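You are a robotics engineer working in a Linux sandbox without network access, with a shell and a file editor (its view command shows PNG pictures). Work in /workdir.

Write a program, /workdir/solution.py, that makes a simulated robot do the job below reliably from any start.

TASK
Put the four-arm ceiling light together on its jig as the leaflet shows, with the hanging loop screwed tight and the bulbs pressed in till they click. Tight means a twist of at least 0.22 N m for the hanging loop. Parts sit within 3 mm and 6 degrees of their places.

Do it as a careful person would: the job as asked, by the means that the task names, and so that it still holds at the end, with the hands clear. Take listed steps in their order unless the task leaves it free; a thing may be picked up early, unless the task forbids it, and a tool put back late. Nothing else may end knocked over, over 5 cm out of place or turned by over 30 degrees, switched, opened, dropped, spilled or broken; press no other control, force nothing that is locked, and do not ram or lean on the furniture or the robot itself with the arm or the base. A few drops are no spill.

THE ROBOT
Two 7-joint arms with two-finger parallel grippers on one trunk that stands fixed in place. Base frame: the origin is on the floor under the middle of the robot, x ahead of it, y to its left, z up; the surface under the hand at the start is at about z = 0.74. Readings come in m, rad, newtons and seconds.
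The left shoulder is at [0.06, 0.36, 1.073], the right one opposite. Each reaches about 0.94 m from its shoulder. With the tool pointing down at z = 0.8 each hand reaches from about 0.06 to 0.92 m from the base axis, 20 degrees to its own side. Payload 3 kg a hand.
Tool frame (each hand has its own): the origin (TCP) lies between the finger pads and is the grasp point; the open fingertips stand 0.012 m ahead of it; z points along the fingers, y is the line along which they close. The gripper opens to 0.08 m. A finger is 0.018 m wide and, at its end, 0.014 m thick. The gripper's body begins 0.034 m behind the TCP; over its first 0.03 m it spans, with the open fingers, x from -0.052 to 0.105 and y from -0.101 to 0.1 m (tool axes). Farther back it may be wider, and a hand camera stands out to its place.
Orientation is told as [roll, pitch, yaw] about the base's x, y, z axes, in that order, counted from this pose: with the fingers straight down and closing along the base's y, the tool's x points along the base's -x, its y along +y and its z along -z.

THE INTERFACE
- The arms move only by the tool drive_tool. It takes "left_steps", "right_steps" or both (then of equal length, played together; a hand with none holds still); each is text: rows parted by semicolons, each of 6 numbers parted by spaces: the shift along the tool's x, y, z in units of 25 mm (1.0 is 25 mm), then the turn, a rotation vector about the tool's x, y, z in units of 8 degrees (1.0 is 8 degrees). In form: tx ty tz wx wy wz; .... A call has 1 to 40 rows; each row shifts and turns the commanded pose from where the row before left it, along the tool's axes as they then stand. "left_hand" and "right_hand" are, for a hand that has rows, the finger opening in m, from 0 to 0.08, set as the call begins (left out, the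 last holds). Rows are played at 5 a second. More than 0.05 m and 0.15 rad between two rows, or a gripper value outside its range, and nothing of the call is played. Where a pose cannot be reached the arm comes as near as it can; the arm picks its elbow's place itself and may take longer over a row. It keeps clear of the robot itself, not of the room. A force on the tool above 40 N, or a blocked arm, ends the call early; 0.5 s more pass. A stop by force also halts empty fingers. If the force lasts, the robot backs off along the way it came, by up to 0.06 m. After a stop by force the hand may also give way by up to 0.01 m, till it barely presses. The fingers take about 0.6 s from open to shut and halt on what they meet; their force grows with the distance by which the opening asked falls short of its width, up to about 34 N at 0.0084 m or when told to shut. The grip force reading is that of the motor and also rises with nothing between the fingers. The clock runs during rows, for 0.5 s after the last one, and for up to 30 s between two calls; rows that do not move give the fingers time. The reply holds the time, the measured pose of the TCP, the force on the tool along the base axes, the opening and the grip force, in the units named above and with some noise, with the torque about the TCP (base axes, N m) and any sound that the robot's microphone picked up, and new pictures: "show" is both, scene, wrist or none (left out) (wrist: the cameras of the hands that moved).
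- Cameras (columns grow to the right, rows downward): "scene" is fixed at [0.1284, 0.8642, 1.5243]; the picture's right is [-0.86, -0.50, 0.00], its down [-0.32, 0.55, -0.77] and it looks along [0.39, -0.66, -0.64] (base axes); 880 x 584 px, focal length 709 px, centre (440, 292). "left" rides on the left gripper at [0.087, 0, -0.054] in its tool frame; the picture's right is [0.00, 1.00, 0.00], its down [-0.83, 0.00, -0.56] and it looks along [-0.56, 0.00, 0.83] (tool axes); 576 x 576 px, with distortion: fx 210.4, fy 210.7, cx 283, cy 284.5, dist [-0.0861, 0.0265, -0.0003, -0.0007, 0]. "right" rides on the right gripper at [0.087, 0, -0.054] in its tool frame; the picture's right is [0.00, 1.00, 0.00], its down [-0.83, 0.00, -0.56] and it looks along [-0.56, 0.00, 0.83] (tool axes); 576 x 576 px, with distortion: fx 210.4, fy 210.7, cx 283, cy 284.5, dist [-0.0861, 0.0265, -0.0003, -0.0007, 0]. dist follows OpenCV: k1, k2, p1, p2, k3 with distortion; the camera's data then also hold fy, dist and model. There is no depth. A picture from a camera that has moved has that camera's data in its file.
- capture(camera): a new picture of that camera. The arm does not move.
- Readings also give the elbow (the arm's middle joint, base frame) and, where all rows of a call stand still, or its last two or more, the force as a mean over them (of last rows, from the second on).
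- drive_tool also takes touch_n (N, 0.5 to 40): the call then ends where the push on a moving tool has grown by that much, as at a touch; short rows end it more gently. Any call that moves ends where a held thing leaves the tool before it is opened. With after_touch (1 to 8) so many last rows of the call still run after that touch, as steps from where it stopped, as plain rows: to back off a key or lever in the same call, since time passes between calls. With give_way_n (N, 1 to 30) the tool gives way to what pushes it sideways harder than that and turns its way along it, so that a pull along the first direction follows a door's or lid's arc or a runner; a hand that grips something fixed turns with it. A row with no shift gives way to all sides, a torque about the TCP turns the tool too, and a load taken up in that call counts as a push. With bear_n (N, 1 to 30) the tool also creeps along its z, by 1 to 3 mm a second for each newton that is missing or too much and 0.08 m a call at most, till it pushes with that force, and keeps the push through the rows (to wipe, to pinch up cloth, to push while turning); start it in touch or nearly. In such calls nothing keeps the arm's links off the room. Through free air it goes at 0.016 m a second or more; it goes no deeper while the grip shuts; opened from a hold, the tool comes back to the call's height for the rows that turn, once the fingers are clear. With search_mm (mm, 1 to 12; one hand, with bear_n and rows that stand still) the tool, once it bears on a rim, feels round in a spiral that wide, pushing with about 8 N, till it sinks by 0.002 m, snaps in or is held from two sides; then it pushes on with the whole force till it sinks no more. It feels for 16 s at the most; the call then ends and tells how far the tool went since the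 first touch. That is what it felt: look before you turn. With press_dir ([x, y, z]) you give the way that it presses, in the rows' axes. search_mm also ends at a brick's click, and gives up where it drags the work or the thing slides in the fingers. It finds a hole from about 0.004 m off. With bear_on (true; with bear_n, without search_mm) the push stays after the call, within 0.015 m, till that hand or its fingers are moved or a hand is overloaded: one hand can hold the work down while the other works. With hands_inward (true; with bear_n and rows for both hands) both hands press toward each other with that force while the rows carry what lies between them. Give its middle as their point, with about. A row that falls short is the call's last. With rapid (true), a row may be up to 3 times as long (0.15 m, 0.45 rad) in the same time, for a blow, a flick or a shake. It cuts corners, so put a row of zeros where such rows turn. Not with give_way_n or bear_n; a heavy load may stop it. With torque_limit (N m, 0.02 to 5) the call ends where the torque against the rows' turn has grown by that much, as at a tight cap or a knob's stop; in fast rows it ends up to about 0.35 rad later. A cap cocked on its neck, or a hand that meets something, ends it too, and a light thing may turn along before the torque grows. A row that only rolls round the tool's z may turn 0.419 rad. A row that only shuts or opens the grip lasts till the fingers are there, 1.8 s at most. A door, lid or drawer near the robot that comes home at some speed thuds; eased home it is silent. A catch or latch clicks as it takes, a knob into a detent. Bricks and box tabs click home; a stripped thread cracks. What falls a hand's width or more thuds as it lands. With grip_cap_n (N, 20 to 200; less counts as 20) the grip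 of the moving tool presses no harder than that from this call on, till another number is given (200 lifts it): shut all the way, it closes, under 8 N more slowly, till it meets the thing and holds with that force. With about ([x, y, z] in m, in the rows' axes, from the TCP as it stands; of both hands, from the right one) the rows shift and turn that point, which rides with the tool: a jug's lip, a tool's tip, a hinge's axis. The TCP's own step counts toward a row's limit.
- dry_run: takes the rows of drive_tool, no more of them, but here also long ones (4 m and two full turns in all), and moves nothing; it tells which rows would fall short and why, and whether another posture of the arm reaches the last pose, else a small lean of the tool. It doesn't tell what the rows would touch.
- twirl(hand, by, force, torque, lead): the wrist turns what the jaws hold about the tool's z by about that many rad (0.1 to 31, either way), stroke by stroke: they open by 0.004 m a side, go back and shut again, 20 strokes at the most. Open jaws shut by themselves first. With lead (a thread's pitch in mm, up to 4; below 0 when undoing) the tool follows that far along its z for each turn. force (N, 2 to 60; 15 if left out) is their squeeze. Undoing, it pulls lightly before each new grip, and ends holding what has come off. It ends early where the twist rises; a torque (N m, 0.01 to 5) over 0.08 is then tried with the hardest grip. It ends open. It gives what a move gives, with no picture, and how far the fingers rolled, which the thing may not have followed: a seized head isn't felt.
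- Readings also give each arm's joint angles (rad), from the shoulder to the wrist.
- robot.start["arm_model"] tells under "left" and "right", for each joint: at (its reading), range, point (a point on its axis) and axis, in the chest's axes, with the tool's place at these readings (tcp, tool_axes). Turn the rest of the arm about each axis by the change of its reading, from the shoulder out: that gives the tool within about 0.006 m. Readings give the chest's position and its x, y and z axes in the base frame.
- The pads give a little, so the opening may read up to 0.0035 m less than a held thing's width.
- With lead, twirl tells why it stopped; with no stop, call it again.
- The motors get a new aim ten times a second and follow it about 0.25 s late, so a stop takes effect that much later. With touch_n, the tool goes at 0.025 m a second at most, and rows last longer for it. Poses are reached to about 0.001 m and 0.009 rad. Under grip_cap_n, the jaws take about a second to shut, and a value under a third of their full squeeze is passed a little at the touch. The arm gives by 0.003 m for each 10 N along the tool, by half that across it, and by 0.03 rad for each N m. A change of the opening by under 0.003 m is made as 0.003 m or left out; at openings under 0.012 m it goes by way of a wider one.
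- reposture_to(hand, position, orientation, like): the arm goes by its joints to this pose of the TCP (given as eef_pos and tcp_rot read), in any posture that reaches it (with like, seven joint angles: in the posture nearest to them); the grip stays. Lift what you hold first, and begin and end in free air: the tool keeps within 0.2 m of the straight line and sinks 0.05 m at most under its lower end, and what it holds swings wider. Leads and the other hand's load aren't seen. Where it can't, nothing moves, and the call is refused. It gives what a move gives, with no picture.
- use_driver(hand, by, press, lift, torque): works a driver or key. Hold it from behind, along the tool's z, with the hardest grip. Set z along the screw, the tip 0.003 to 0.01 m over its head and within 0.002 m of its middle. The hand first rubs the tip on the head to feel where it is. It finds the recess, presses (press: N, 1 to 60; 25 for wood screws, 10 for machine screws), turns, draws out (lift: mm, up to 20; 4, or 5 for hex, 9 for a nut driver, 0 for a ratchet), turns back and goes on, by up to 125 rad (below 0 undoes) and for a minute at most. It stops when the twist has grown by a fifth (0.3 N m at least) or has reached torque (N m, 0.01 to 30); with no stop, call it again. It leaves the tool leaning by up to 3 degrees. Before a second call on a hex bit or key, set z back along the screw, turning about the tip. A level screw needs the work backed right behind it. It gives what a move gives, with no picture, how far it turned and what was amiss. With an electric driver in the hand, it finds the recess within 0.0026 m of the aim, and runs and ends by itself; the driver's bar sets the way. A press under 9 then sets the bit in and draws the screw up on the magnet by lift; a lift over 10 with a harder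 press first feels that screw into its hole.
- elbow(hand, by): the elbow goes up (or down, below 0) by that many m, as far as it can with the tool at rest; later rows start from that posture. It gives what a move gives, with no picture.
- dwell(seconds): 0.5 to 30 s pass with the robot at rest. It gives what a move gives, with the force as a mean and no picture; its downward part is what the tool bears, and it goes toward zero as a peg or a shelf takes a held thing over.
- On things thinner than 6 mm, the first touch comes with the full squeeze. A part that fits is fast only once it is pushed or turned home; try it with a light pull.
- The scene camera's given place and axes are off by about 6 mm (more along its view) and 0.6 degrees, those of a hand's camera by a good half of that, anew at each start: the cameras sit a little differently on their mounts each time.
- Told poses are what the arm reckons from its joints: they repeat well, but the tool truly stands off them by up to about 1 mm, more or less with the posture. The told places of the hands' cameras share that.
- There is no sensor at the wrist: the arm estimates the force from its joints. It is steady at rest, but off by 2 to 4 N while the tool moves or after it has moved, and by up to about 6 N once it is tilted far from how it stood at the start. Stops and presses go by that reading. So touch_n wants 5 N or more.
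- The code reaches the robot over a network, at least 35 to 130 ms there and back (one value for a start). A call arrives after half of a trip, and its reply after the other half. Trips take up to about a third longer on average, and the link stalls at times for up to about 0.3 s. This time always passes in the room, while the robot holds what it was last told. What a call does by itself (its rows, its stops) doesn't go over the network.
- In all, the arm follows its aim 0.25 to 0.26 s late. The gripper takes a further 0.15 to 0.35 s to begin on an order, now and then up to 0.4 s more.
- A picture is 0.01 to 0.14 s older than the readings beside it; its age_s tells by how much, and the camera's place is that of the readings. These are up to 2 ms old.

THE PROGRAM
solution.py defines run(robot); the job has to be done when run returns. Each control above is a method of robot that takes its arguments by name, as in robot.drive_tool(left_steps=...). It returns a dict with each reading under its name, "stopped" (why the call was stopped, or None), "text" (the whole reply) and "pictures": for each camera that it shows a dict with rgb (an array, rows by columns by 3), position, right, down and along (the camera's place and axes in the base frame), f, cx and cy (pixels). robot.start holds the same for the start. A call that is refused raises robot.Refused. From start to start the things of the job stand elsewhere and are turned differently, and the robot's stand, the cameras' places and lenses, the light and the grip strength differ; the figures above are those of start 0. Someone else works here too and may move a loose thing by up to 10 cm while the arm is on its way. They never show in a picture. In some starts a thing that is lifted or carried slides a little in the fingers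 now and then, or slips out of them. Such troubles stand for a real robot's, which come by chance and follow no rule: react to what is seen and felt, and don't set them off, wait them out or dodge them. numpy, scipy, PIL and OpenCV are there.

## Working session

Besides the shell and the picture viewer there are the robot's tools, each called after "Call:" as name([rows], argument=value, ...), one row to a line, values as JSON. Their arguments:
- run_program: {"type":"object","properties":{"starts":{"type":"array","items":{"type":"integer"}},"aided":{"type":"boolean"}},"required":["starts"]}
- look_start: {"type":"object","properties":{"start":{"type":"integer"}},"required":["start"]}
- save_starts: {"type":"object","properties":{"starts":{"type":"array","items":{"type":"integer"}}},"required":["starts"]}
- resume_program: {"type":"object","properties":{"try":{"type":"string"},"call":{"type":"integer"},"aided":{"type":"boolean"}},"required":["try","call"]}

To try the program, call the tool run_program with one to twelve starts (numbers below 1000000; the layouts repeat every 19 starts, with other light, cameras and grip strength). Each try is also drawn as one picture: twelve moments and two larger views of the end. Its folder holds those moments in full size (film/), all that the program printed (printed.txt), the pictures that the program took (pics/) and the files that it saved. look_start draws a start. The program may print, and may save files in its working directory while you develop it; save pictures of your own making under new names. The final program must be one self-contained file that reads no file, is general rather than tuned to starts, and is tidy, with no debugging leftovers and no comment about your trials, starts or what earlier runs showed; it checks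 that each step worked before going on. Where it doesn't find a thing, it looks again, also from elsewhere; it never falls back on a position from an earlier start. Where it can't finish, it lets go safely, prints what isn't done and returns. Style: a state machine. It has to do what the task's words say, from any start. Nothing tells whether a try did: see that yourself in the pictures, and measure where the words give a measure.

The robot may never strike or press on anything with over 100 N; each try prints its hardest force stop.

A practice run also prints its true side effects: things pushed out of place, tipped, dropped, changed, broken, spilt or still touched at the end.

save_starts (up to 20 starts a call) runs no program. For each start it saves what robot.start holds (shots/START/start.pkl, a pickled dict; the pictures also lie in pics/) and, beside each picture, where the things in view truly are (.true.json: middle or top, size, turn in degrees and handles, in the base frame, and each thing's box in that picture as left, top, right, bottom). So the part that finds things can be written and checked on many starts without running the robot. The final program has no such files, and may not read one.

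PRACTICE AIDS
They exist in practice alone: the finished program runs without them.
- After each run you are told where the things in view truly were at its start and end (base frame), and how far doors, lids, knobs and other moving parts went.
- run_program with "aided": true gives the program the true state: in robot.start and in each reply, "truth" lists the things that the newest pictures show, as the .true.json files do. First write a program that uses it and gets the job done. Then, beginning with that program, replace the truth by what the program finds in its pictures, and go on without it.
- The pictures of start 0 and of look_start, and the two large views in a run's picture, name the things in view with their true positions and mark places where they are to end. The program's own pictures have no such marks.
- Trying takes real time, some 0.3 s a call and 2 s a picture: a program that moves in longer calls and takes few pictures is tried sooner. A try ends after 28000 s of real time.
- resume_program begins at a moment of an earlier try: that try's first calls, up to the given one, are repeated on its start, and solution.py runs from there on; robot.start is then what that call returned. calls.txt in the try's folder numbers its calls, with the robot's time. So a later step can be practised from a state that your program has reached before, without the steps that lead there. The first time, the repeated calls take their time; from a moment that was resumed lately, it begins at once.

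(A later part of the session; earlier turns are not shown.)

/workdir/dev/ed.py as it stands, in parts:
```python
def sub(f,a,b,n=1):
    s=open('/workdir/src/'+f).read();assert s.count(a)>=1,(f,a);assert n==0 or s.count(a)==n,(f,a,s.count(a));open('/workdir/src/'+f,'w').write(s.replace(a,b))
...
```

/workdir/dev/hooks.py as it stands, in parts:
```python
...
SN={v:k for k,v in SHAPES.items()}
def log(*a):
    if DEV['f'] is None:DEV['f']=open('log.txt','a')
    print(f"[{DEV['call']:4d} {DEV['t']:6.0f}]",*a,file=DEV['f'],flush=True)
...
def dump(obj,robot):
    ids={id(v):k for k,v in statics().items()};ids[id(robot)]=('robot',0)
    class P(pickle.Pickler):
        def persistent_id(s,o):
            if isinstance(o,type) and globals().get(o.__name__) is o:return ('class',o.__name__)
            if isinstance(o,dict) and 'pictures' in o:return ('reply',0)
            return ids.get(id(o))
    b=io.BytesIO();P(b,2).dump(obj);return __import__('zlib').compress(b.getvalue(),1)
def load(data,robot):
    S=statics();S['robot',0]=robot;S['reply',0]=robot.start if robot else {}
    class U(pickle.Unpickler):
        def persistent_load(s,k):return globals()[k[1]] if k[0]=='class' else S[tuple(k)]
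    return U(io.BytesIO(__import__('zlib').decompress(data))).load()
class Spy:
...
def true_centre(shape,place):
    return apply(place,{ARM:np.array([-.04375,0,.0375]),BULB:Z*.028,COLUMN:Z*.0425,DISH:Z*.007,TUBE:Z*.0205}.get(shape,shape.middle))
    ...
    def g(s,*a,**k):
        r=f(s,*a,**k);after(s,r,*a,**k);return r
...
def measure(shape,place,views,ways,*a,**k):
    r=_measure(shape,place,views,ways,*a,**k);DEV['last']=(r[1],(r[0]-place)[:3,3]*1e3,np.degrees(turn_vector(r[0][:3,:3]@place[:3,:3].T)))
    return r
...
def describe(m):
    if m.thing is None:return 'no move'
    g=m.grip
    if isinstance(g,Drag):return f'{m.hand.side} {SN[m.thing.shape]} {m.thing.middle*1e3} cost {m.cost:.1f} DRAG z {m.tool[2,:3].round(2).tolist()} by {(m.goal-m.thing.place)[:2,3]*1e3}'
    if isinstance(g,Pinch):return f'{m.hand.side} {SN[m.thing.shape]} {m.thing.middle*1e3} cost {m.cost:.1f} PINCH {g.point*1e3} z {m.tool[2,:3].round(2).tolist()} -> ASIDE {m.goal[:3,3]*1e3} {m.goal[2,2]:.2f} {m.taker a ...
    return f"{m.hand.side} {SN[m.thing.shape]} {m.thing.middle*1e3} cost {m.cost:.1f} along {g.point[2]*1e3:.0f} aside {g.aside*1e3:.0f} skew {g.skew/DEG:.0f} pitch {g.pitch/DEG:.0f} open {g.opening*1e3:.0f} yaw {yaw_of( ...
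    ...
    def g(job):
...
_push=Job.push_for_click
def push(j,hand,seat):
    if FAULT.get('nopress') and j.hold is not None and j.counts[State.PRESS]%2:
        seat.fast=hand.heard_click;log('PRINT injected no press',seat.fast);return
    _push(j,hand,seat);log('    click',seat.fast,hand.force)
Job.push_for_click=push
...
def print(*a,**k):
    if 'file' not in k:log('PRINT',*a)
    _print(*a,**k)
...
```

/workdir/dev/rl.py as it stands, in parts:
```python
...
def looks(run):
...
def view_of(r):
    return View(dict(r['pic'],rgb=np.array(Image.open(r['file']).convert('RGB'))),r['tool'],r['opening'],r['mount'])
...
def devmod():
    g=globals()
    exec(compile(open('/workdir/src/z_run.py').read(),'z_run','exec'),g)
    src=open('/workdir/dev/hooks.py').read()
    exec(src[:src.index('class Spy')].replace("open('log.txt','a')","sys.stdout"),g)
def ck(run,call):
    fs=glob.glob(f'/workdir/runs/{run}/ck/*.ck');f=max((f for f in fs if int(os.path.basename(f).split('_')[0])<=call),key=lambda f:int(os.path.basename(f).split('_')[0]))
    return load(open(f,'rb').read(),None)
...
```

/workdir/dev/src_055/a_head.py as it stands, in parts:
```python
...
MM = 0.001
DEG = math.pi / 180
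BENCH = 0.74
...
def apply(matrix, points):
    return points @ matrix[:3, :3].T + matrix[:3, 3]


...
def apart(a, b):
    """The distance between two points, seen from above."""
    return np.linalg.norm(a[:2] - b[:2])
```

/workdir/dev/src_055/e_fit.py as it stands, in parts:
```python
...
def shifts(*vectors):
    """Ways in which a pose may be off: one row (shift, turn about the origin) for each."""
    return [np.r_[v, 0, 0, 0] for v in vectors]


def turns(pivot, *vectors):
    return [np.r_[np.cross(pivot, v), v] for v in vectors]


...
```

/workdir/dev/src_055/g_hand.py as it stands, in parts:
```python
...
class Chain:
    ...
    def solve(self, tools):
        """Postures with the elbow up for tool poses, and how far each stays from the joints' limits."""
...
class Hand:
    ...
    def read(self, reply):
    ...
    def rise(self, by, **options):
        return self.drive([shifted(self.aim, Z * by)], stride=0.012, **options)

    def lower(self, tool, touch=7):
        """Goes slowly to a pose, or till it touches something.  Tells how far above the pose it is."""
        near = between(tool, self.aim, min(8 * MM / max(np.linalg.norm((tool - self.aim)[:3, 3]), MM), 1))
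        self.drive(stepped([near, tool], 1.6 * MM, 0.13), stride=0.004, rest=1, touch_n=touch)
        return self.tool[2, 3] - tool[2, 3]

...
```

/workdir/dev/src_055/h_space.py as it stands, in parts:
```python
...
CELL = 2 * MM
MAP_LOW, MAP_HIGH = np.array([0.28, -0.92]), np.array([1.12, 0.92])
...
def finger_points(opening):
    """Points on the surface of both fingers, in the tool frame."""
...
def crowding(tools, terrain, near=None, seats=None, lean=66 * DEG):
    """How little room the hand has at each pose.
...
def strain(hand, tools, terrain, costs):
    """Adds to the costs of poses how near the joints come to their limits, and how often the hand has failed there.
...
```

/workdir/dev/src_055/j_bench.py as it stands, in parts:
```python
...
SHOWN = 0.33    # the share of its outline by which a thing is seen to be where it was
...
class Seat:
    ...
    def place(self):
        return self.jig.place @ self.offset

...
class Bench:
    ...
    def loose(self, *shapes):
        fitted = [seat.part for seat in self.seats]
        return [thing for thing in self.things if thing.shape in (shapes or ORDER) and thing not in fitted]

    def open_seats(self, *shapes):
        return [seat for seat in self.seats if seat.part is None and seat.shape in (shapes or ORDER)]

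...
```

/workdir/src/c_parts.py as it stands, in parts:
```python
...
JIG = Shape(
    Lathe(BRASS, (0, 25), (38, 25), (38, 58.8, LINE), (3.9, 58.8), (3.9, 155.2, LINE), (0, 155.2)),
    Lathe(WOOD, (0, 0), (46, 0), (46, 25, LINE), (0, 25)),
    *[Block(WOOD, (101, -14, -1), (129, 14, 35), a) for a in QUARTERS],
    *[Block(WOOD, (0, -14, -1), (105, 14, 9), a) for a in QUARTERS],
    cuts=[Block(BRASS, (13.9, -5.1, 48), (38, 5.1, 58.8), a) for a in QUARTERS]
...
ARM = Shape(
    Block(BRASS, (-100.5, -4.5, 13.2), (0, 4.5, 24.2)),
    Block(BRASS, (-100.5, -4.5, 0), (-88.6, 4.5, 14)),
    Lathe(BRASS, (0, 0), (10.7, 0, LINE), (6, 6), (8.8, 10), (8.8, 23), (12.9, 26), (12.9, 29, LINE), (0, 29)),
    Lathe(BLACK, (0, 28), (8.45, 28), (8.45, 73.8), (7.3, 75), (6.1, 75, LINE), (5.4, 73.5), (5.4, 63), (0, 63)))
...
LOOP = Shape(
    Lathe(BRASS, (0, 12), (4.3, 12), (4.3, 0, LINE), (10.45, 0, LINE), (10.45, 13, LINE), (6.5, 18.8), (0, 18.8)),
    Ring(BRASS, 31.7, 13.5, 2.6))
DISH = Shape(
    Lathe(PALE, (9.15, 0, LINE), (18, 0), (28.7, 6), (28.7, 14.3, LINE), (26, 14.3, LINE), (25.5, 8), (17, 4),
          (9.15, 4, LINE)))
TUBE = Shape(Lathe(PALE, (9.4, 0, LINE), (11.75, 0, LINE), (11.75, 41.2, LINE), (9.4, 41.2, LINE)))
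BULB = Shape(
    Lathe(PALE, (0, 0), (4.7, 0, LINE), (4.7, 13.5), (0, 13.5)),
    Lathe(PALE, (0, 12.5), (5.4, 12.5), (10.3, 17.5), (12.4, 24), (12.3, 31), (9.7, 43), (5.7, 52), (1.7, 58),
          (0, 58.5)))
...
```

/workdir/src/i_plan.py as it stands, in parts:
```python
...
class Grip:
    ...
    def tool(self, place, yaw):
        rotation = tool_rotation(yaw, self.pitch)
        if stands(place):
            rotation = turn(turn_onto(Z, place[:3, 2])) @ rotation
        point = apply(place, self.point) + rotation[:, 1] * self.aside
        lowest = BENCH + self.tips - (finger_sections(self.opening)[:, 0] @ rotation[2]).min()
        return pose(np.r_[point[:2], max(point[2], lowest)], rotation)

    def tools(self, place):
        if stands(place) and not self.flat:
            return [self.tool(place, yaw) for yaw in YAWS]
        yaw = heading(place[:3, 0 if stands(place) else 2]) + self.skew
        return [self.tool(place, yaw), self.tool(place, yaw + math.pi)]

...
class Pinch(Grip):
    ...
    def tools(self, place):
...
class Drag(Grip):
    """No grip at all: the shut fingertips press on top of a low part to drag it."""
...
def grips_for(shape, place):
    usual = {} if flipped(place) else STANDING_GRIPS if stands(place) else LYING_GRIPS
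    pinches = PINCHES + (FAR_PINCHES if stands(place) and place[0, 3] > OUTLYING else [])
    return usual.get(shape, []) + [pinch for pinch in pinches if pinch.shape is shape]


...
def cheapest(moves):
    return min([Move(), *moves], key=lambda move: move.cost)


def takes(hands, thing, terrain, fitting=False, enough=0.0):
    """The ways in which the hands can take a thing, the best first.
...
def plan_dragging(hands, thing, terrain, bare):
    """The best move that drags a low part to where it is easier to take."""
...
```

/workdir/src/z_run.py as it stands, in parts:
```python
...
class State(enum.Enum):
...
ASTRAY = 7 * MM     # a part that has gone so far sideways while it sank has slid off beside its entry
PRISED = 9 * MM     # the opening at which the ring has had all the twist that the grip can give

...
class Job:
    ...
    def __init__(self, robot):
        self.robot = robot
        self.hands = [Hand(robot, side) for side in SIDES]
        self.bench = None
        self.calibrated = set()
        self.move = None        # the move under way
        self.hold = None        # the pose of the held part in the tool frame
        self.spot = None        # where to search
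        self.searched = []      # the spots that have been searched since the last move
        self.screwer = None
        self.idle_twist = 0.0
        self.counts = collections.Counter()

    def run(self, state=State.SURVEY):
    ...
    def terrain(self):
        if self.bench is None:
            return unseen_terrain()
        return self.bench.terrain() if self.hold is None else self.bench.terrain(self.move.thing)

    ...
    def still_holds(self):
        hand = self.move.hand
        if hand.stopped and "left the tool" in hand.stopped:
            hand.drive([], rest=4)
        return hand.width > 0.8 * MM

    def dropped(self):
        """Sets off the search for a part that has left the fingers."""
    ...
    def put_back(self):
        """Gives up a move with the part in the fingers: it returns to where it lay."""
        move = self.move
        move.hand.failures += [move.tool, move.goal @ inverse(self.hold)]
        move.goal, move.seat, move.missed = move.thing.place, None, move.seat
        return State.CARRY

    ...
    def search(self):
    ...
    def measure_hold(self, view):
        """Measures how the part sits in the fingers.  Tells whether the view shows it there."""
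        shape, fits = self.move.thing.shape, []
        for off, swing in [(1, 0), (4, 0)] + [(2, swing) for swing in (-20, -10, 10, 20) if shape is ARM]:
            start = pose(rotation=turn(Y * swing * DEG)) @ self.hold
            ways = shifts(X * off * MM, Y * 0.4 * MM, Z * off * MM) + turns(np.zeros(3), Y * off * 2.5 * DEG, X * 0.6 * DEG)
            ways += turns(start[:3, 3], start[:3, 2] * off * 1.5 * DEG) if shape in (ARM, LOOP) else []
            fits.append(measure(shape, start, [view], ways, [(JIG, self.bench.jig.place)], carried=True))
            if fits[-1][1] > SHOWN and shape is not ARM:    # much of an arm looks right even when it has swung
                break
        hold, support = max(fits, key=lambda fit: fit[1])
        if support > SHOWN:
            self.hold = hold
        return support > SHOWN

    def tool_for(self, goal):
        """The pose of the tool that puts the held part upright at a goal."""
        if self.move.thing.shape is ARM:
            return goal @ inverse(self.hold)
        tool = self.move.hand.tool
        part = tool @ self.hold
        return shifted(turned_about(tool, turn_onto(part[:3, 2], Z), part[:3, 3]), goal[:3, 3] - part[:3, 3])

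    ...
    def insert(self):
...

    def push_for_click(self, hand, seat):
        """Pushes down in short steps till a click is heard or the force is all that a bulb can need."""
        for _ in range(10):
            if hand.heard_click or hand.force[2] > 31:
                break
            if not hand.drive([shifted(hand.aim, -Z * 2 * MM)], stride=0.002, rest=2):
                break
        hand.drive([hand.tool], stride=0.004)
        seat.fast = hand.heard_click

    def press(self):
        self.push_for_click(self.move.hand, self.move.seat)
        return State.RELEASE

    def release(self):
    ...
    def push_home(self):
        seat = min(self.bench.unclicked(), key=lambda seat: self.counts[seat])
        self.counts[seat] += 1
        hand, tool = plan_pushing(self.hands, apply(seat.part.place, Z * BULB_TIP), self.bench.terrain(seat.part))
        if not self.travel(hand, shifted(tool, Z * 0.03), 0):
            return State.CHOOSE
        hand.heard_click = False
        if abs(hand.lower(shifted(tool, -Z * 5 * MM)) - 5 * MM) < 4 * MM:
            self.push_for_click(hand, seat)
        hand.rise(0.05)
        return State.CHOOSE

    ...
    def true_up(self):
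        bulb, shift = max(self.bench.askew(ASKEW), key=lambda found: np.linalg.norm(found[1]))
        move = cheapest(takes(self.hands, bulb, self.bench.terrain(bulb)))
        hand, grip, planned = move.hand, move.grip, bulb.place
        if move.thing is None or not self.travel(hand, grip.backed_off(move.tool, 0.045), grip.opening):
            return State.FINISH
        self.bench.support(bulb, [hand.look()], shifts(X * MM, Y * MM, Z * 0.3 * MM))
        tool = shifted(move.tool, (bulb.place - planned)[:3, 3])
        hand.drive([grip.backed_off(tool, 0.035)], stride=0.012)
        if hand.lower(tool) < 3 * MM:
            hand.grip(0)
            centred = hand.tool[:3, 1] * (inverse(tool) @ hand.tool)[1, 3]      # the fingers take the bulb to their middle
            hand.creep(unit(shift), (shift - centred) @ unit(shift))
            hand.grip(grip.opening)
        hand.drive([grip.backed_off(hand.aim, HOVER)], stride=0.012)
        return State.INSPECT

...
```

```bash
cd /workdir; nproc; cat > dev/z4.py <<'E'
exec(open('/workdir/dev/rl.py').read())
from multiprocessing import Pool
cv2.setNumThreads(1)
def one(d):
    run=d.split('/')[1];out=[]
    try:LK=looks(run)
    except Exception as e:return out
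    L=open(d+'/log.txt').read().split('\n')
    for l in L:
        if l.endswith('] INSERT'):
            c=int(l[1:5])
            try:job,state,call=ck(run,c)
            except Exception as e:continue
            r=LK.get(c+1)
            if job.hold is None or r is None or r['file'] is None:continue
            shape=job.move.thing.shape
            if shape in(ARM,LOOP):continue
            v=view_of(r);key=SN[shape].lower()
            T=[t for t in r['truth'] if key in t['name']]
            if not T:continue
            c0=true_centre(shape,v.tool@job.hold);t=min(T,key=lambda t:np.linalg.norm(t['centre']-c0))
            if np.linalg.norm(t['centre']-c0)>.025:continue
            def err(h):return (true_centre(shape,v.tool@h)-t['centre'])*1e3
            fits=[]
            for off in (1,4):
                start=job.hold
                ways = shifts(X * off * MM, Y * 0.4 * MM, Z * off * MM) + turns(np.zeros(3), Y * off * 2.5 * DEG, X * 0.6 * DEG)
                h,s=measure(shape, start, [v], ways, [(JIG, job.bench.jig.place)], carried=True)
                fits.append((s,err(h),h))
            out.append(dict(run=run,call=c,shape=key,prior=err(job.hold),fits=fits,tilt=t['tilt'],hold=job.hold,tool=v.tool))
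    return out
with Pool(6) as p:R=sum(p.map(one,sorted(glob.glob('runs/049_start*')+glob.glob('runs/05[236]_start*'))),[])
pickle.dump(R,open('dev/holds.pkl','wb'));print(len(R))
E
time python dev/z4.py; python - <<'E'
import pickle,numpy as np
np.set_printoptions(precision=1,suppress=True,linewidth=200)
R=pickle.load(open('/workdir/dev/holds.pkl','rb'))
n=np.linalg.norm
for r in sorted(R,key=lambda r:r['fits'][0][0]):
    (s1,e1,h1),(s4,e4,h4)=r['fits']
    if s1<0.36 or n(e1)>3 or n(r['prior'])>4:print(r['run'][:3],r['run'][9:],r['call'],r['shape'],'prior %.1f'%n(r['prior']),'narrow %.2f %.1f'%(s1,n(e1)),'wide %.2f %.1f'%(s4,n(e4)),'tilt',r['tilt'])
E
```

```text
2
526
049 137 451 tube prior 19.8 narrow 0.16 20.0 wide 0.27 20.9 tilt 27
056 177 305 dish prior 0.4 narrow 0.27 1.5 wide 0.28 2.5 tilt 1
056 177 508 bulb prior 3.2 narrow 0.27 1.3 wide 0.36 6.0 tilt 2
052 148 308 dish prior 6.1 narrow 0.28 5.0 wide 0.39 0.7 tilt 0
053 158 467 bulb prior 1.1 narrow 0.29 1.6 wide 0.34 4.6 tilt 2
052 144 597 bulb prior 2.6 narrow 0.30 3.4 wide 0.34 6.9 tilt 8
049 146 459 tube prior 10.7 narrow 0.31 10.0 wide 0.74 1.0 tilt 0
056 177 439 tube prior 0.5 narrow 0.31 0.3 wide 0.34 8.8 tilt 0
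056 177 532 bulb prior 2.4 narrow 0.32 3.5 wide 0.34 5.3 tilt 2
052 151 248 dish prior 1.9 narrow 0.33 2.0 wide 0.34 3.1 tilt 0
052 142 445 bulb prior 0.8 narrow 0.34 1.2 wide 0.48 6.6 tilt 2
049 131 438 bulb prior 0.7 narrow 0.34 1.2 wide 0.45 3.6 tilt 2
052 145 300 dish prior 5.1 narrow 0.35 4.6 wide 0.56 1.7 tilt 1
052 151 317 dish prior 4.1 narrow 0.45 2.9 wide 0.64 1.0 tilt 0
real	0m45.466s
user	1m26.014s
sys	0m0.934s
```

```bash
cd /workdir; cat > dev/z5.py <<'E'
import glob,re,numpy as np
R=[]
for f in sorted(glob.glob('runs/04[6-9]_start*/log.txt')+glob.glob('runs/05[0-46]_start*/log.txt')):
    L=open(f).read().split('\n');M={}
    for l in open(f.replace('log.txt','moves.txt')):
        m=re.match(r'\[ *(\d+) .*?-> \[(.*?)\]',l)
        if m:M[int(m[1])]=np.array(m[2].split(),float)
    for i,l in enumerate(L):
        if l.endswith('] PRESS'):
            c=int(l[1:5]);g=next(x for x in L[i::-1] if 'lower gap' in x);k=int(g[1:5]);z0=M[k][2]-float(re.search(r'gap (\S+)',g)[1])+4
            e=next((x for x in L[i:i+8] if ' click ' in x),None)
            if not e:continue
            c1=int(e[1:5]);ok=not any('not seen' in x for x in L[i:i+14])
            R.append((round(min(M[j][2] for j in range(c,c1+1))-z0,1),round(M[c][2]-z0,1),round(np.linalg.norm((M[c1]-M[c])[:2]),1),'True' in e,ok,c1-c,f.split('/')[1],c))
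R.sort();print(len(R))
for r in R[:14]:print(*r)
print('...');[print(*r) for r in R[14:] if not r[3]];print(np.percentile([r[0] for r in R],[5,25,50,75,95]),np.percentile([r[2] for r in R],[50,95,99]))
E
python dev/z5.py
```

```text
185
-12.7 -3.1 6.9 False False 11 056_start175 486
-11.0 -2.4 3.0 False False 11 056_start183 464
-2.0 0.6 1.1 False True 10 056_start178 577
-1.9 -1.0 0.5 True True 4 056_start177 543
-1.8 -0.3 1.4 False True 7 056_start172 546
-1.3 0.4 0.3 True True 6 052_start151 527
-1.2 0.5 0.4 True True 5 053_start156 518
-1.2 0.6 1.9 True True 6 052_start143 495
-1.2 1.3 1.1 True True 7 056_start180 476
-1.0 0.3 0.7 True True 4 049_start129 525
-0.9 0.5 0.3 True True 6 049_start146 545
-0.8 0.8 0.1 True True 4 052_start149 577
-0.8 0.9 0.1 True True 5 053_start154 447
-0.7 0.7 0.3 True True 5 049_start128 478
...
0.1 0.3 1.0 False True 8 049_start133 530
0.8 2.3 0.9 False True 7 049_start137 555
1.2 2.9 0.7 False True 11 053_start154 477
2.2 2.3 0.9 False True 8 052_start144 630
[-0.98 -0.2   0.2   0.6   1.1 ] [0.4   1.    2.076]
```

```bash
cd /workdir; python - <<'E'
import sys;sys.path.insert(0,'dev')
from ed import sub
sub('z_run.py','''            fits.append(measure(shape, start, [view], ways, [(JIG, self.bench.jig.place)], carried=True))
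            if fits[-1][1] > SHOWN and shape is not ARM:    # much of an arm looks right even when it has swung
                break
''','''            hold, support = measure(shape, start, [view], ways, [(JIG, self.bench.jig.place)], carried=True)
            fits.append((hold, support + FAINT * (off == 1 and shape in (DISH, TUBE, BULB))))
            if support > SHOWN and shape is not ARM:    # much of an arm looks right even when it has swung
                break
''')
sub('z_run.py','''PRISED = 9 * MM ''','''SUNK = 4.5 * MM     # a bulb that goes so far below its place is not in its socket
FAINT = 0.1         # the edges of a pale part are faint, so a match just where it was gripped counts for so much more
PRISED = 9 * MM ''')
sub('z_run.py','''    def push_for_click(self, hand, seat):
        """Pushes down in short steps till a click is heard or the force is all that a bulb can need."""
        for _ in range(10):
            if hand.heard_click or hand.force[2] > 31:
                break
''','''    def push_for_click(self, hand, seat, lowest):
        """Pushes down in short steps till a click is heard, the force is all that a bulb can need or the tool is too low."""
        for _ in range(10):
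            if hand.heard_click or hand.force[2] > 31 or hand.tool[2, 3] < lowest:
                break
''')
sub('z_run.py','''        self.push_for_click(self.move.hand, self.move.seat)
        return State.RELEASE
''','''        hand, seat = self.move.hand, self.move.seat
        lowest = self.tool_for(self.move.goal)[2, 3] - SUNK
        self.push_for_click(hand, seat, lowest)
        if seat.fast or hand.tool[2, 3] > lowest + MM or not self.still_holds():
            return State.RELEASE
        hand.rise(0.04)
        return self.put_back() if self.still_holds() else self.dropped()
''')
sub('z_run.py','''            self.push_for_click(hand, seat)
        hand.rise(0.05)''','''            self.push_for_click(hand, seat, tool[2, 3] - 2 * SUNK)
        hand.rise(0.05)''')
sub('z_run.py','''        self.idle_twist = 0.0
''','''        self.idle_twist = 0.0
        self.shortfalls = {}    # for each bulb, what to add to its shift because earlier ones fell short
''')
sub('z_run.py','''        move = cheapest(takes(self.hands, bulb, self.bench.terrain(bulb)))
''','''        self.shortfalls[bulb] = self.shortfalls[bulb] + 0.7 * shift if bulb in self.shortfalls else np.zeros(3)
        shift = shift + self.shortfalls[bulb]
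        move = cheapest(takes(self.hands, bulb, self.bench.terrain(bulb)))
''')
sub('../dev/hooks.py','''def push(j,hand,seat):''','''def push(j,hand,seat,low):''')
sub('../dev/hooks.py','''_push(j,hand,seat);log('    click',seat.fast,hand.force)''','''_push(j,hand,seat,low);log('    click',seat.fast,hand.force,'over lowest %.1f'%((hand.tool[2,3]-low)*1e3))''')
E
sed -n 325,420p src/i_plan.py; cat src/h_space.py
```

```text
def plan_dragging(hands, thing, terrain, bare):
    """The best move that drags a low part to where it is easier to take."""
    drag, best, points, fingers = Drag(), Move(), apply(thing.place, thing.shape.points), finger_points(0)
    if points[:, 2].max() > BENCH + 0.036:
        return best
    tools, costs = drag.tools(points)
    costs += drag.cost + 5 * (1 + tools[:, 2, 2])
    starts = costs + crowding(tools, terrain, fingers)
    starts = np.min([strain(hand, tools, terrain, starts) for hand in hands], 0)
    likely = [k for k in np.argsort(starts)[:60] if starts[k] < np.inf]
    for shift in free_slides(points, terrain, (0.06, 0.03)) if likely else []:
        if not bare.ravel()[cells_of(thing.middle + shift)]:
            continue
        ways = [np.array([shifted(tool, shift * share - Z * 3 * MM) for tool in tools[likely]]) for share in (0, 0.5, 1)]
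        rolling = 0 if stands(thing.place) else 5 * abs(np.cross(unit(shift), thing.place[:3, 2])[2])
        totals = np.max([crowding(way, terrain, fingers) for way in ways], 0) + costs[likely] + rolling
        totals = np.array([np.maximum(*[strain(hand, way, terrain, totals) for way in ways[::2]]) for hand in hands])
        if totals.min() < best.cost:
            which, k = np.unravel_index(totals.argmin(), totals.shape)
            moved = Thing(thing.rest, shifted(thing.place, shift))
            cost = totals.min() + cheapest(takes(hands, moved, terrain)).cost
            best = cheapest([best, Move(cost, thing, hands[which], drag, tools[likely[k]], moved.place)])
    return best


def plan_turning_over(hands, thing, terrain, bare):
    """The best move that takes a dish from behind and lets the other hand set it down the right way up."""
    places = np.array([UPRIGHT[DISH].at(spot, yaw) for yaw in YAWS[::2]
                       for spot in open_spots(terrain, bare, DISH.radius, thing.middle)]).reshape(-1, 4, 4)
    tools, options, best = places @ inverse(HANDED_OVER), takes(hands, thing, terrain), Move()
    for giver, taker in (hands, hands[::-1]):
        take = cheapest(move for move in options if move.hand is giver and move.hold[2, 2] > 0.98)
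        if take.thing and len(places):
            costs = strain(taker, tools, terrain, take.cost + crowding(tools, terrain, finger_points(0.072)))
            best = cheapest([best, Move(costs.min(), thing, giver, take.grip, take.tool, places[costs.argmin()], taker=taker)])
    return best


HANDED_OVER = inverse(STANDING_GRIPS[DISH][0].tool(pose(Z * BENCH), 0)) @ pose(Z * BENCH)     # a dish in the taker's hand


def cost_from(hands, shape, places, seats, terrain):
    """What it would cost the better hand to fit a part from each of the places (twelve headings at each spot)."""
    if flipped(places[0]):
        return np.full(len(places), 8.0)
    choice = sorted(grips_for(shape, places[0]), key=lambda grip: (not grip.fits, grip.cost))
    tools = np.array([choice[0].tool(place, heading(place[:3, 0 if stands(place) else 2])) for place in places])
    room = crowding(tools, terrain, finger_points(choice[0].opening))
    taking = np.array([strain(hand, tools, terrain, room) for hand in hands])
    holds = [(0, inverse(tools[0]) @ places[0])]
    if stands(places[0]):
        taking = np.repeat(taking.reshape(len(hands), -1, 12).min(2), 12, 1)
        holds = [(grip.cost, inverse(tool) @ places[0]) for grip in choice[:3]
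                 for tool in grip.tools(places[0])[:None if shape is ARM else 1]]
    seating = np.minimum([best_seating(hand, shape, holds, seats, terrain)[0] for hand in hands], 30)
    return (taking + seating[:, None]).min(0) - 0.9 * max(seating.min() - 4, 0)


def viewpoints(hands, spot, terrain, count):
    """The hand that can best look at a spot from several sides, with its poses."""
    spot = np.r_[spot[:2], max(BENCH, spot[2] - 0.1)]
    tools = np.array([pose(spot + Z * height - back * level(yaw), tool_rotation(yaw))
                      for back, height in ((0.04, 0.16), (0.05, 0.23), (0.17, 0.19), (0.28, 0.24)) for yaw in YAWS])
    eyes = tools[:, :3, 3] + 0.087 * tools[:, :3, 0]
    near = crowding(tools, terrain, finger_points(0.08)) + 6 * np.linalg.norm(eyes - spot, axis=1)
    choices = []
    for hand in hands:
        costs, chosen, total = strain(hand, tools, terrain, near), [], 0
        for _ in range(count):
            best = costs.argmin()
            chosen, total = chosen + [tools[best]] * int(costs[best] < np.inf), total + min(costs[best], 20)
            costs = costs + 3 * np.exp(-(np.linalg.norm(eyes - eyes[best], axis=1) / 0.12) ** 2)
        order = np.argsort(hand.chain.solve(chosen)[0][:, 6]) if chosen else []
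        choices.append((total + 1.5 * hand.parked, hand, [chosen[k] for k in order]))
    return min(choices, key=lambda choice: choice[0])[1:]


def plan_pushing(hands, point, terrain):
    """The hand that can best press straight down on a point with the tip of one shut finger, and its pose."""
    tools = np.array([pose(point + Z * 12 * MM + level(yaw + math.pi / 2) * 7 * MM, tool_rotation(yaw)) for yaw in YAWS])
    costs = np.array([strain(hand, tools, terrain, crowding(tools, terrain) + hand.parked) for hand in hands])
    which, best = np.unravel_index(costs.argmin(), costs.shape)
    return hands[which], tools[best]


def plan_screwing(hands, ring, terrain):
    """The hand that can best turn the loop in half turns, and the yaw at which its strokes end."""
    tools = np.array([pose(ring, tool_rotation(yaw)) for yaw in YAWS])
    choices = []
    for hand in hands:
        costs = strain(hand, tools, terrain, crowding(tools, terrain))
        for k, yaw in enumerate(YAWS):
            choices.append((np.roll(costs, 3 - k)[:17].max(), hand, yaw))
    return min(choices, key=lambda choice: choice[0])[1:]


# -------------------------------------------------------------- free space

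CELL = 2 * MM
MAP_LOW, MAP_HIGH = np.array([0.28, -0.92]), np.array([1.12, 0.92])
MARGINS = np.array([0, 2, 4, 6, 10, 16, 24]) * MM
CARD_SLOPE = 2.4    # a leaflet leans back: its rise for each unit behind its foot
SILL = 0.985        # from this far ahead on, the window sill may overhang the bench


def disc(radius):
    return cv2.getStructuringElement(cv2.MORPH_ELLIPSE, (2 * radius + 1,) * 2)


def cells_of(points):
    """Indices into the flattened maps of the bench."""
    rows, columns = np.rint((MAP_HIGH - MAP_LOW) / CELL).astype(int)
    i = np.clip((points[..., 0] - MAP_LOW[0]) / CELL + 0.5, 0, rows - 1).astype(np.int32)
    return i * columns + np.clip((points[..., 1] - MAP_LOW[1]) / CELL + 0.5, 0, columns - 1).astype(np.int32)


def map_clutter(views, known):
    """Two maps of the bench: the heights of the things of unknown shape, and where the bench is bare."""
    def layers(things, heights):
        depths = [view.free_depth(things) for view in views]
        return agreement(views, depths, MAP_LOW, MAP_HIGH - CELL, heights, 2 * CELL)

    def opened(mask):
        return cv2.morphologyEx(np.uint8(mask), cv2.MORPH_OPEN, np.ones((3, 3))) > 0

    _, in_view = next(layers([], [0.0]))
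    ground, _ = next(layers(known, [4 * MM]))
    standing = opened((ground[..., 3] > 65) | (in_view < 0.1))
    bare = ~standing & (cv2.blur(ground[..., BLACK], (5, 5)) < 100)
    across = MAP_LOW[1] + np.arange(bare.shape[1]) * 2 * CELL
    bare &= (across < max(thing.middle[1] for thing in known)) & (across > min(thing.middle[1] for thing in known))
    top = np.zeros(standing.shape, np.float32)
    heights = np.array([4, 14, 24, 34, 46, 60, 80, 100, 120, 140, 165, 190, 220, 250, 280, 300]) * MM
    for (mean, weights), above in zip(layers(known, heights[:-1]), heights[1:]):
        foreign = np.where(weights < 0.1, 255, mean[..., 3])
        standing = opened(standing & (foreign > 100))
        top[standing & (foreign > 170)] = above
    top = cv2.morphologyEx(top, cv2.MORPH_OPEN, np.ones((3, 3)))
    _, _, boxes, _ = cv2.connectedComponentsWithStats(np.uint8(opened(ground[..., 3] > 120))[:180])
    for column, row, wide, deep, _ in boxes[1:]:
        if wide * 2 * CELL > 0.25 and deep * 2 * CELL > 0.04 and row > 25:
            area = slice(row - 2, None), slice(column, column + wide)
            card = ground[area][..., 3] > 120
            foot = ndimage.grey_opening(np.pad(opened(card).argmax(0), 20, constant_values=len(card)), 21)[20:-20]
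            behind = (np.arange(len(card))[:, None] - foot + 0.5) * 2 * CELL
            top[area] = np.clip(behind * CARD_SLOPE, 0, heights[-1])
    top[0] = 0
    top = cv2.dilate(top, np.ones((3, 3)))
    ahead = MAP_LOW[0] + np.arange(len(top)) * 2 * CELL
    top = np.maximum(top, np.float32(np.interp(ahead, [SILL + 0.06, SILL + 0.08], [0.075, 0.3]) * (ahead > SILL))[:, None])
    return [np.kron(coarse, np.ones((2, 2), coarse.dtype)) for coarse in (top, bare)]


def box_points(low, high, step):
    return Block(WOOD, low, high).surface(step * MM).astype(np.float32)


def ball_points(radius, count):
    height = np.linspace(-1, 1, count)
    angle = np.arange(count) * math.pi * (3 - math.sqrt(5))
    ring = np.sqrt(1 - height ** 2)
    return radius * np.c_[ring * np.cos(angle), ring * np.sin(angle), height]


@functools.lru_cache
def finger_points(opening):
    """Points on the surface of both fingers, in the tool frame."""
    sections = finger_sections(opening)
    weights = [[(1 - a) * (1 - b), (1 - a) * b, a * b, a * (1 - b)]
               for a in np.linspace(0, 1, 6) for b in np.linspace(0, 1, 5)]
    rim = np.array([w for w in weights if min(w) == 0])
    shares = np.linspace(0, 1, 5)[1:, None, None, None, None]
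    slices = (sections[:, :-1] * (1 - shares) + sections[:, 1:] * shares).reshape(-1, 4, 3)
    return np.vstack([*(weights @ sections[:, 0]), *(rim @ slices)]).astype(np.float32)


HAND_POINTS = np.vstack([
    box_points((-21, -102, -70), (21, 102, -34), 6),        # the gripper's body
    box_points((-24, -101, -160), (24, 101, -70), 10),
    box_points((-26, -50, -65), (26, 50, -36), 8),
    box_points((-32, -40, -105), (32, 40, -65), 10),
    box_points((-54, -18, -84), (-26, 18, -44), 7),         # its plug
    box_points((32, -8, -98), (76, 8, -70), 7),             # the camera's bracket
    box_points((76, -15, -85), (114, 15, -48), 7),          # the camera
    *[circle(48 * MM, -depth * MM, 12 * MM)[0].astype(np.float32) for depth in range(104, 200, 12)]])
LINK_POINTS = ball_points(48 * MM, 40).astype(np.float32)
LEEWAY = 0.06       # rad that the joints stay from their limits
SKIRT = 0.17        # how far a load keeps from the middle of the light on its way
OTHER_ARM = np.array([(0.06, 0.36), (0.30, 0.60)])      # its shoulder and its parked hand


class Terrain:
    """A map of heights.  What is clear of it can also be lifted straight up.

    With a ceiling, it leaves out what overhangs the bench above that height."""

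    def __init__(self, clutter, things, ceiling=np.inf):
        self.clutter, self.things = clutter, things
        top = np.where(clutter > 0, BENCH + clutter, 0).astype(np.float32)
        for thing in things:
            points = apply(thing.place, thing.shape.points)
            points = points[points[:, 2] < ceiling]
            np.maximum.at(top.reshape(-1), cells_of(points), points[:, 2])
        top = cv2.morphologyEx(top, cv2.MORPH_CLOSE, np.ones((3, 3)))
        self.top = top
        self.grown = [cv2.dilate(top, disc(round(margin / CELL))).ravel() + np.float32(margin) for margin in MARGINS]

    def room(self, points):
        """The margin that each set of points keeps from everything on the bench; below 0 if none."""
        cells, heights = cells_of(points), points[..., 2]
        room, going = np.full(len(points), -1.0), np.arange(len(points))
        for margin, top in zip(MARGINS, self.grown):
            going = going[(heights[going] > top[cells[going]]).all(1)]
            room[going] = margin
        return room

    def overhangs(self, thing):
        """Whether a thing lies partly under something that it would meet if it were lifted."""
        points = apply(thing.place, thing.shape.points)
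        return np.mean(self.top.ravel()[cells_of(points)] > points[:, 2] + 0.03) > 0.02


def carried(tools, points):
    """Points of the tool frame at many poses of the tool."""
    tools = tools.astype(np.float32)
    return points.astype(np.float32) @ tools[:, :3, :3].transpose(0, 2, 1) + tools[:, None, :3, 3]


def tightness(room):
    return np.where(room < 0, np.inf, (6 * MM / (room + 2 * MM)) ** 2)


def crowding(tools, terrain, near=None, seats=None, lean=66 * DEG):
    """How little room the hand has at each pose.

    near: the fingers and their load, in the tool frame.
    seats: for each pose, the spot on the light round which the parts are made to pass the hand.
    lean: how far the hand may lean from the vertical."""
    cost = np.where(tools[:, 2, 2] <= -math.cos(lean), 0.0, np.inf)
    for which in np.array_split(np.arange(len(tools)), len(tools) // 200 + 1):
        if near is not None:
            cost[which] += tightness(terrain.room(carried(tools[which], near)))
        which = which[cost[which] < np.inf]
        body = carried(tools[which], HAND_POINTS)
        if seats is not None:
            body[np.linalg.norm(body[..., :2] - seats[which, None, :2].astype(np.float32), axis=-1) < 36 * MM, 2] = 9
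        cost[which] += np.where(body[..., 2].min(1) > BENCH + 4 * MM, 2 * tightness(terrain.room(body)), np.inf)
    return cost


def links_clear(chain, postures, terrain, berth):
    """Whether the links of an arm keep off the bench and the things on it, and give the other arm a berth."""
    tools, joints, _ = chain.forward(postures)
    flange, wrist, elbow = tools[:, :3, 3] - 0.2 * tools[:, :3, 2], joints[:, 5], joints[:, 3]
    middles = np.stack([flange, *[wrist + (elbow - wrist) * k / 5 for k in range(4)]], 1)
    links = (middles[:, :, None].astype(np.float32) + LINK_POINTS).reshape(len(postures), -1, 3)
    clear = (terrain.room(links) == MARGINS[-1]) & (links[..., 2].min(1) > BENCH + 0.03)
    for spot in OTHER_ARM * [1, -np.sign(chain.points[0, 1])]:
        clear &= np.linalg.norm(middles[..., :2] - spot, axis=-1).min(1) > berth
    return clear


def strain(hand, tools, terrain, costs):
    """Adds to the costs of poses how near the joints come to their limits, and how often the hand has failed there.

    Rules out those where a link is in the way."""
    going, total = np.flatnonzero(costs < np.inf), np.full(len(tools), np.inf)
    if len(going):
        angles, leeway = hand.chain.solve(tools[going])
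        clear = (leeway > LEEWAY) & links_clear(hand.chain, angles, terrain, 0.3)
        total[going[clear]] = costs[going[clear]] + (0.15 / leeway[clear]) ** 2
    for failed in hand.failures:
        total += 3 * (np.abs(tools - failed) < [0.3, 0.3, 0.3, 0.015]).all((1, 2))
    return total


def route(chain, start, end, terrain, near):
    """Poses that lead up from start, across as low as is safe, and down to end; or None."""
    floor = max(min(start[2, 3], end[2, 3]), BENCH + 0.07)
    heights = np.arange(floor, max(floor + 0.01, BENCH + 0.43), 0.035)
    ends = [pose(np.r_[tool[:2, 3], max(height, tool[2, 3])], tool[:3, :3]) for tool in (start, end) for height in heights]
    angles, leeway = (each.reshape(2, len(heights), -1) for each in chain.solve(ends))
    if leeway[1, 0, 0] < 0:
        return None
    least = np.minimum(leeway[:, 0, 0] - 0.01, LEEWAY)
    best, best_cost = None, np.inf
    for k, height in enumerate(heights):
        tops = [np.flatnonzero(np.cumprod(leeway[side, :k + 1, 0] > least[side]))[-1] for side in (0, 1)]
        first, last = angles[0, tops[0]], angles[1, tops[1]]
        middle = chain.forward((first + last)[None] / 2)[0][0]
        middle[2, 3] = max(middle[2, 3], height)
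        for pull in (0, 0.15):
            via, via_leeway = chain.solve([shifted(middle, -pull * level(heading(middle[:3, 3] - chain.points[0])))])
            if via_leeway[0] < max(least.min(), 0):
                continue
            postures = np.vstack([np.linspace(a, b, math.ceil(np.abs(b - a) @ JOINT_STEPS) + 2)
                                  for a, b in ((first, via[0]), (via[0], last))])
            path = chain.forward(postures)[0]
            nearest_limit = max(min(leeway[0, tops[0], 0], via_leeway[0], leeway[1, tops[1], 0]), LEEWAY)
            cost = crowding(path, terrain, near, lean=math.pi).max() + (0.15 / nearest_limit) ** 2
            cost += 1.5 * (height - floor) + 2 * pull
            over_bench = carried(path, near)[..., 2].min() > BENCH + 0.015
            if cost < best_cost and over_bench and links_clear(chain, postures, terrain, 0.26).all():
                best, best_cost = [ends[tops[0]], *path[1:-1], ends[len(heights) + tops[1]], end], cost
        if best_cost < 1.5 * (height - floor) + 0.45:
            break
    return best


def skirting(hand, path, terrain, near, centre):
    """The same route bent round the near side of the light, where there is room, so that a load cannot fall into it."""
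    fine = np.array(stepped(path[:-1], 4 * MM, 0.02))
    points = fine[:, :3, 3]
    x, y = (points - centre)[:, :2].T
    radii, bearings = np.hypot(x, y), np.arctan2(y, -x)[[0, -1]]
    if radii.min() > min(radii[0], radii[-1], SKIRT - 0.03) - 0.01:
        return path
    way, shoulder = 1 if bearings[1] > bearings[0] else -1, hand.chain.points[0]
    for skirt, rise in itertools.product((SKIRT, SKIRT - 0.04), (0, 0.035, 0.07)):
        tangents = bearings + [way, -way] * np.maximum(np.arccos(np.minimum(skirt / radii[[0, -1]], 1)), 0.4)
        arc = [centre + skirt * level(math.pi - bearing) for bearing in np.arange(*tangents, way * 0.2)]
        corners = np.array([points[0], *arc, points[-1]])[:, :2]
        gone = np.r_[0, np.cumsum(np.linalg.norm(np.diff(corners, axis=0), axis=1))]
        tools = []
        for share in np.linspace(0, 1, max(len(path), math.ceil(gone[-1] / 0.022))):
            k = round(share * (len(fine) - 1))
            spot = np.r_[[np.interp(share * gone[-1], gone, axis) for axis in corners.T], points[k, 2] + rise]
            tools.append(pose(spot, turn(Z * (heading(spot - shoulder) - heading(points[k] - shoulder))) @ fine[k, :3, :3]))
        tools = np.array(tools)
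        if strain(hand, tools, terrain, crowding(tools, terrain, near, lean=math.pi))[1:-1].max() < 1.5:
            return [*tools, path[-1]]
    return path


def lowered(hand, path, terrain, near):
    """The same route as low over the bench as is safe, so that a load cannot fall far."""
    drops = np.arange(0, 0.3, 0.012)
    tools = np.array([shifted(tool, -Z * drop) for tool in path[:-1] for drop in drops])
    costs = crowding(tools, terrain, near, lean=math.pi)
    costs[(costs > 0.23) | (carried(tools, near)[..., 2].min(1) < BENCH + 0.025)] = np.inf
    costs = strain(hand, tools, terrain, costs).reshape(-1, len(drops))
    safe = (costs < np.inf) & (costs < costs[:, :1] + 0.3)
    points = tools[::len(drops), :3, 3]
    heights = ndimage.maximum_filter1d(points[:, 2] - drops[np.cumprod(safe[:, 1:], 1).sum(1)], 3)
    heights = (heights - 0.025 * np.abs(np.subtract.outer(*[np.arange(len(points))] * 2))).max(1)
    return [shifted(tool, Z * min(height - tool[2, 3], 0)) for tool, height in zip(path, heights)] + path[-1:]


JOINT_STEPS = np.array([22, 18, 0, 14, 7, 7, 7])    # poses on a route for each rad of a joint
```

View /workdir/runs/056_start183/film.png

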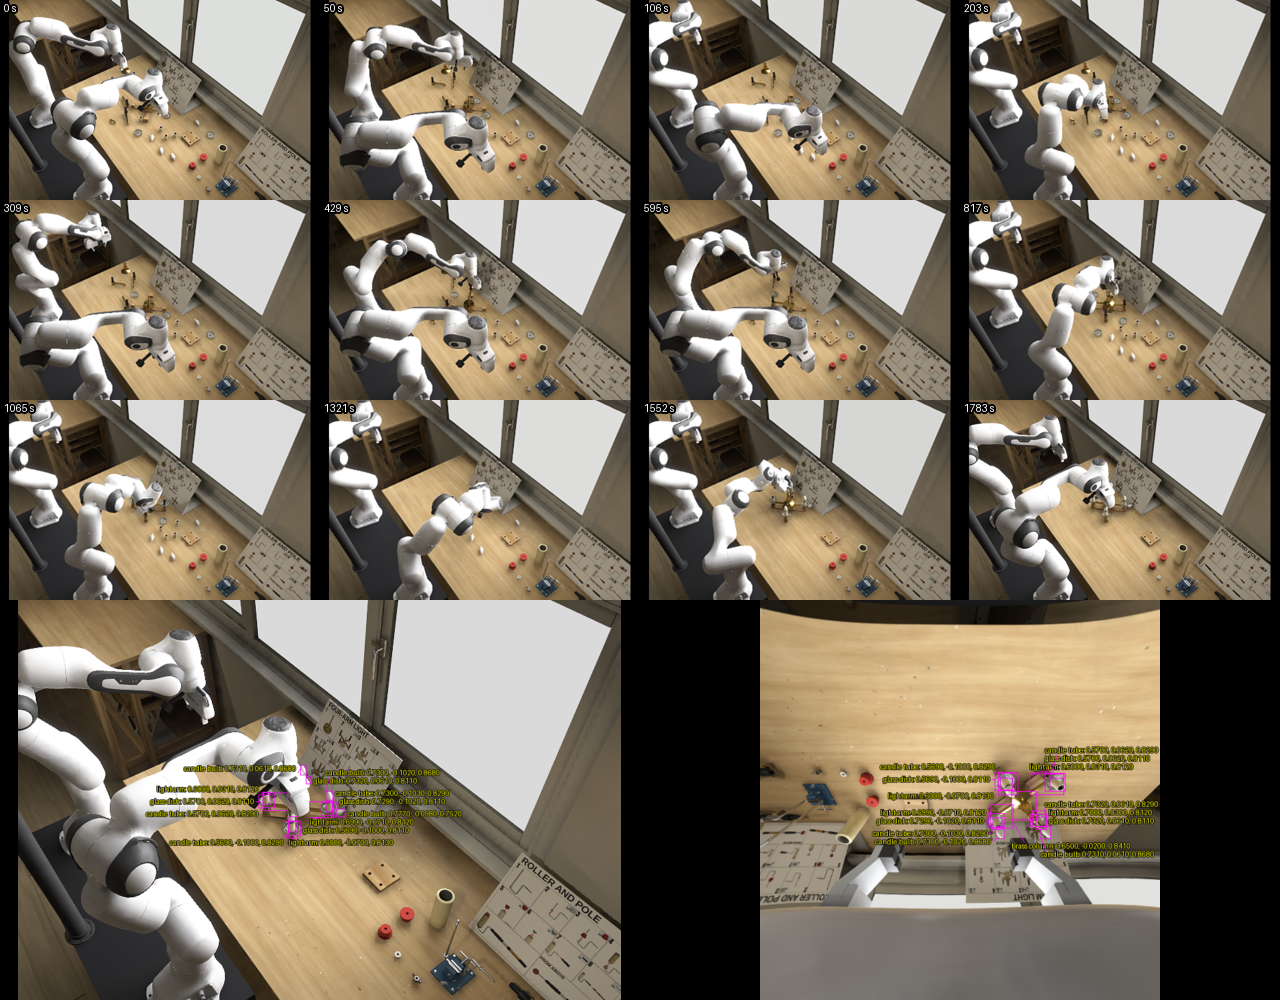

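```bash
cd /workdir; cat > dev/z6.py <<'E'
exec(open('/workdir/dev/rl.py').read())
for c in (484,527):
    job,state,call=ck('056_start183',c);b=job.bench
    t=min(b.loose(BULB),key=lambda t:apart(t.middle,np.array([.777,-.098])));print(call,state,t.middle*1e3,t.place[:3,2],[s.place[:2,3]*1e3 for s in b.open_seats()])
    ter=b.terrain(t)
    print(' take',describe(cheapest(takes(job.hands,t,ter))) if takes(job.hands,t,ter) else None)
    d=plan_dragging(job.hands,t,ter,b.bare);print(' drag',describe(d))
    drag=Drag();pts=apply(t.place,BULB.points);tools,costs=drag.tools(pts)
    cr=crowding(tools,ter,finger_points(0));print(' drag poses',len(tools),'clear',(cr<np.inf).sum(),[(strain(h,tools,ter,cr)<np.inf).sum() for h in job.hands],[(h.chain.solve(tools[cr<np.inf])[1]>0).sum() for h in job.hands])
    for g in grips_for(BULB,t.place):
        tl=np.array(g.tools(t.place))
        if len(tl):
            cr=crowding(tl,ter,finger_points(g.opening))
            if (cr<np.inf).any():print('  ',type(g).__name__,g.point[2],round(g.pitch/DEG),round(g.skew/DEG),(cr<np.inf).sum(),[h.chain.solve(tl[cr<np.inf])[1].max().round(2) for h in job.hands])
    top=ter.top[int((.6-MAP_LOW[0])/CELL):int((1.0-MAP_LOW[0])/CELL),int((-.35-MAP_LOW[1])/CELL):int((.15-MAP_LOW[1])/CELL)]
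    im=cv2.applyColorMap(np.uint8(np.clip((top-BENCH)/.25,0,1)*255),cv2.COLORMAP_TURBO)[...,::-1].copy()
    for p in pts[::9]:im[int((p[0]-.6)/CELL),int((p[1]+.35)/CELL)]=255
    Image.fromarray(im[::-1,::-1]).resize((750,600),0).save('dev/a.png')
E
python dev/z6.py
```

```text
484 State.CHOOSE [777.2 -98.1 751.8] [ 1.  -0.1  0. ] [array([731.5,  61.5]), array([568.9,  61.5]), array([ 731.6, -101.1])]
 take None
 drag no move
 drag poses 1728 clear 0 [np.int64(0), np.int64(0)] [np.int64(0), np.int64(0)]
523 State.PRESS [777.2 -98.1 751.8] [ 1.  -0.1  0. ] [array([731.5,  61.5]), array([568.9,  61.5])]
 take None
 drag no move
 drag poses 1728 clear 0 [np.int64(0), np.int64(0)] [np.int64(0), np.int64(0)]
```

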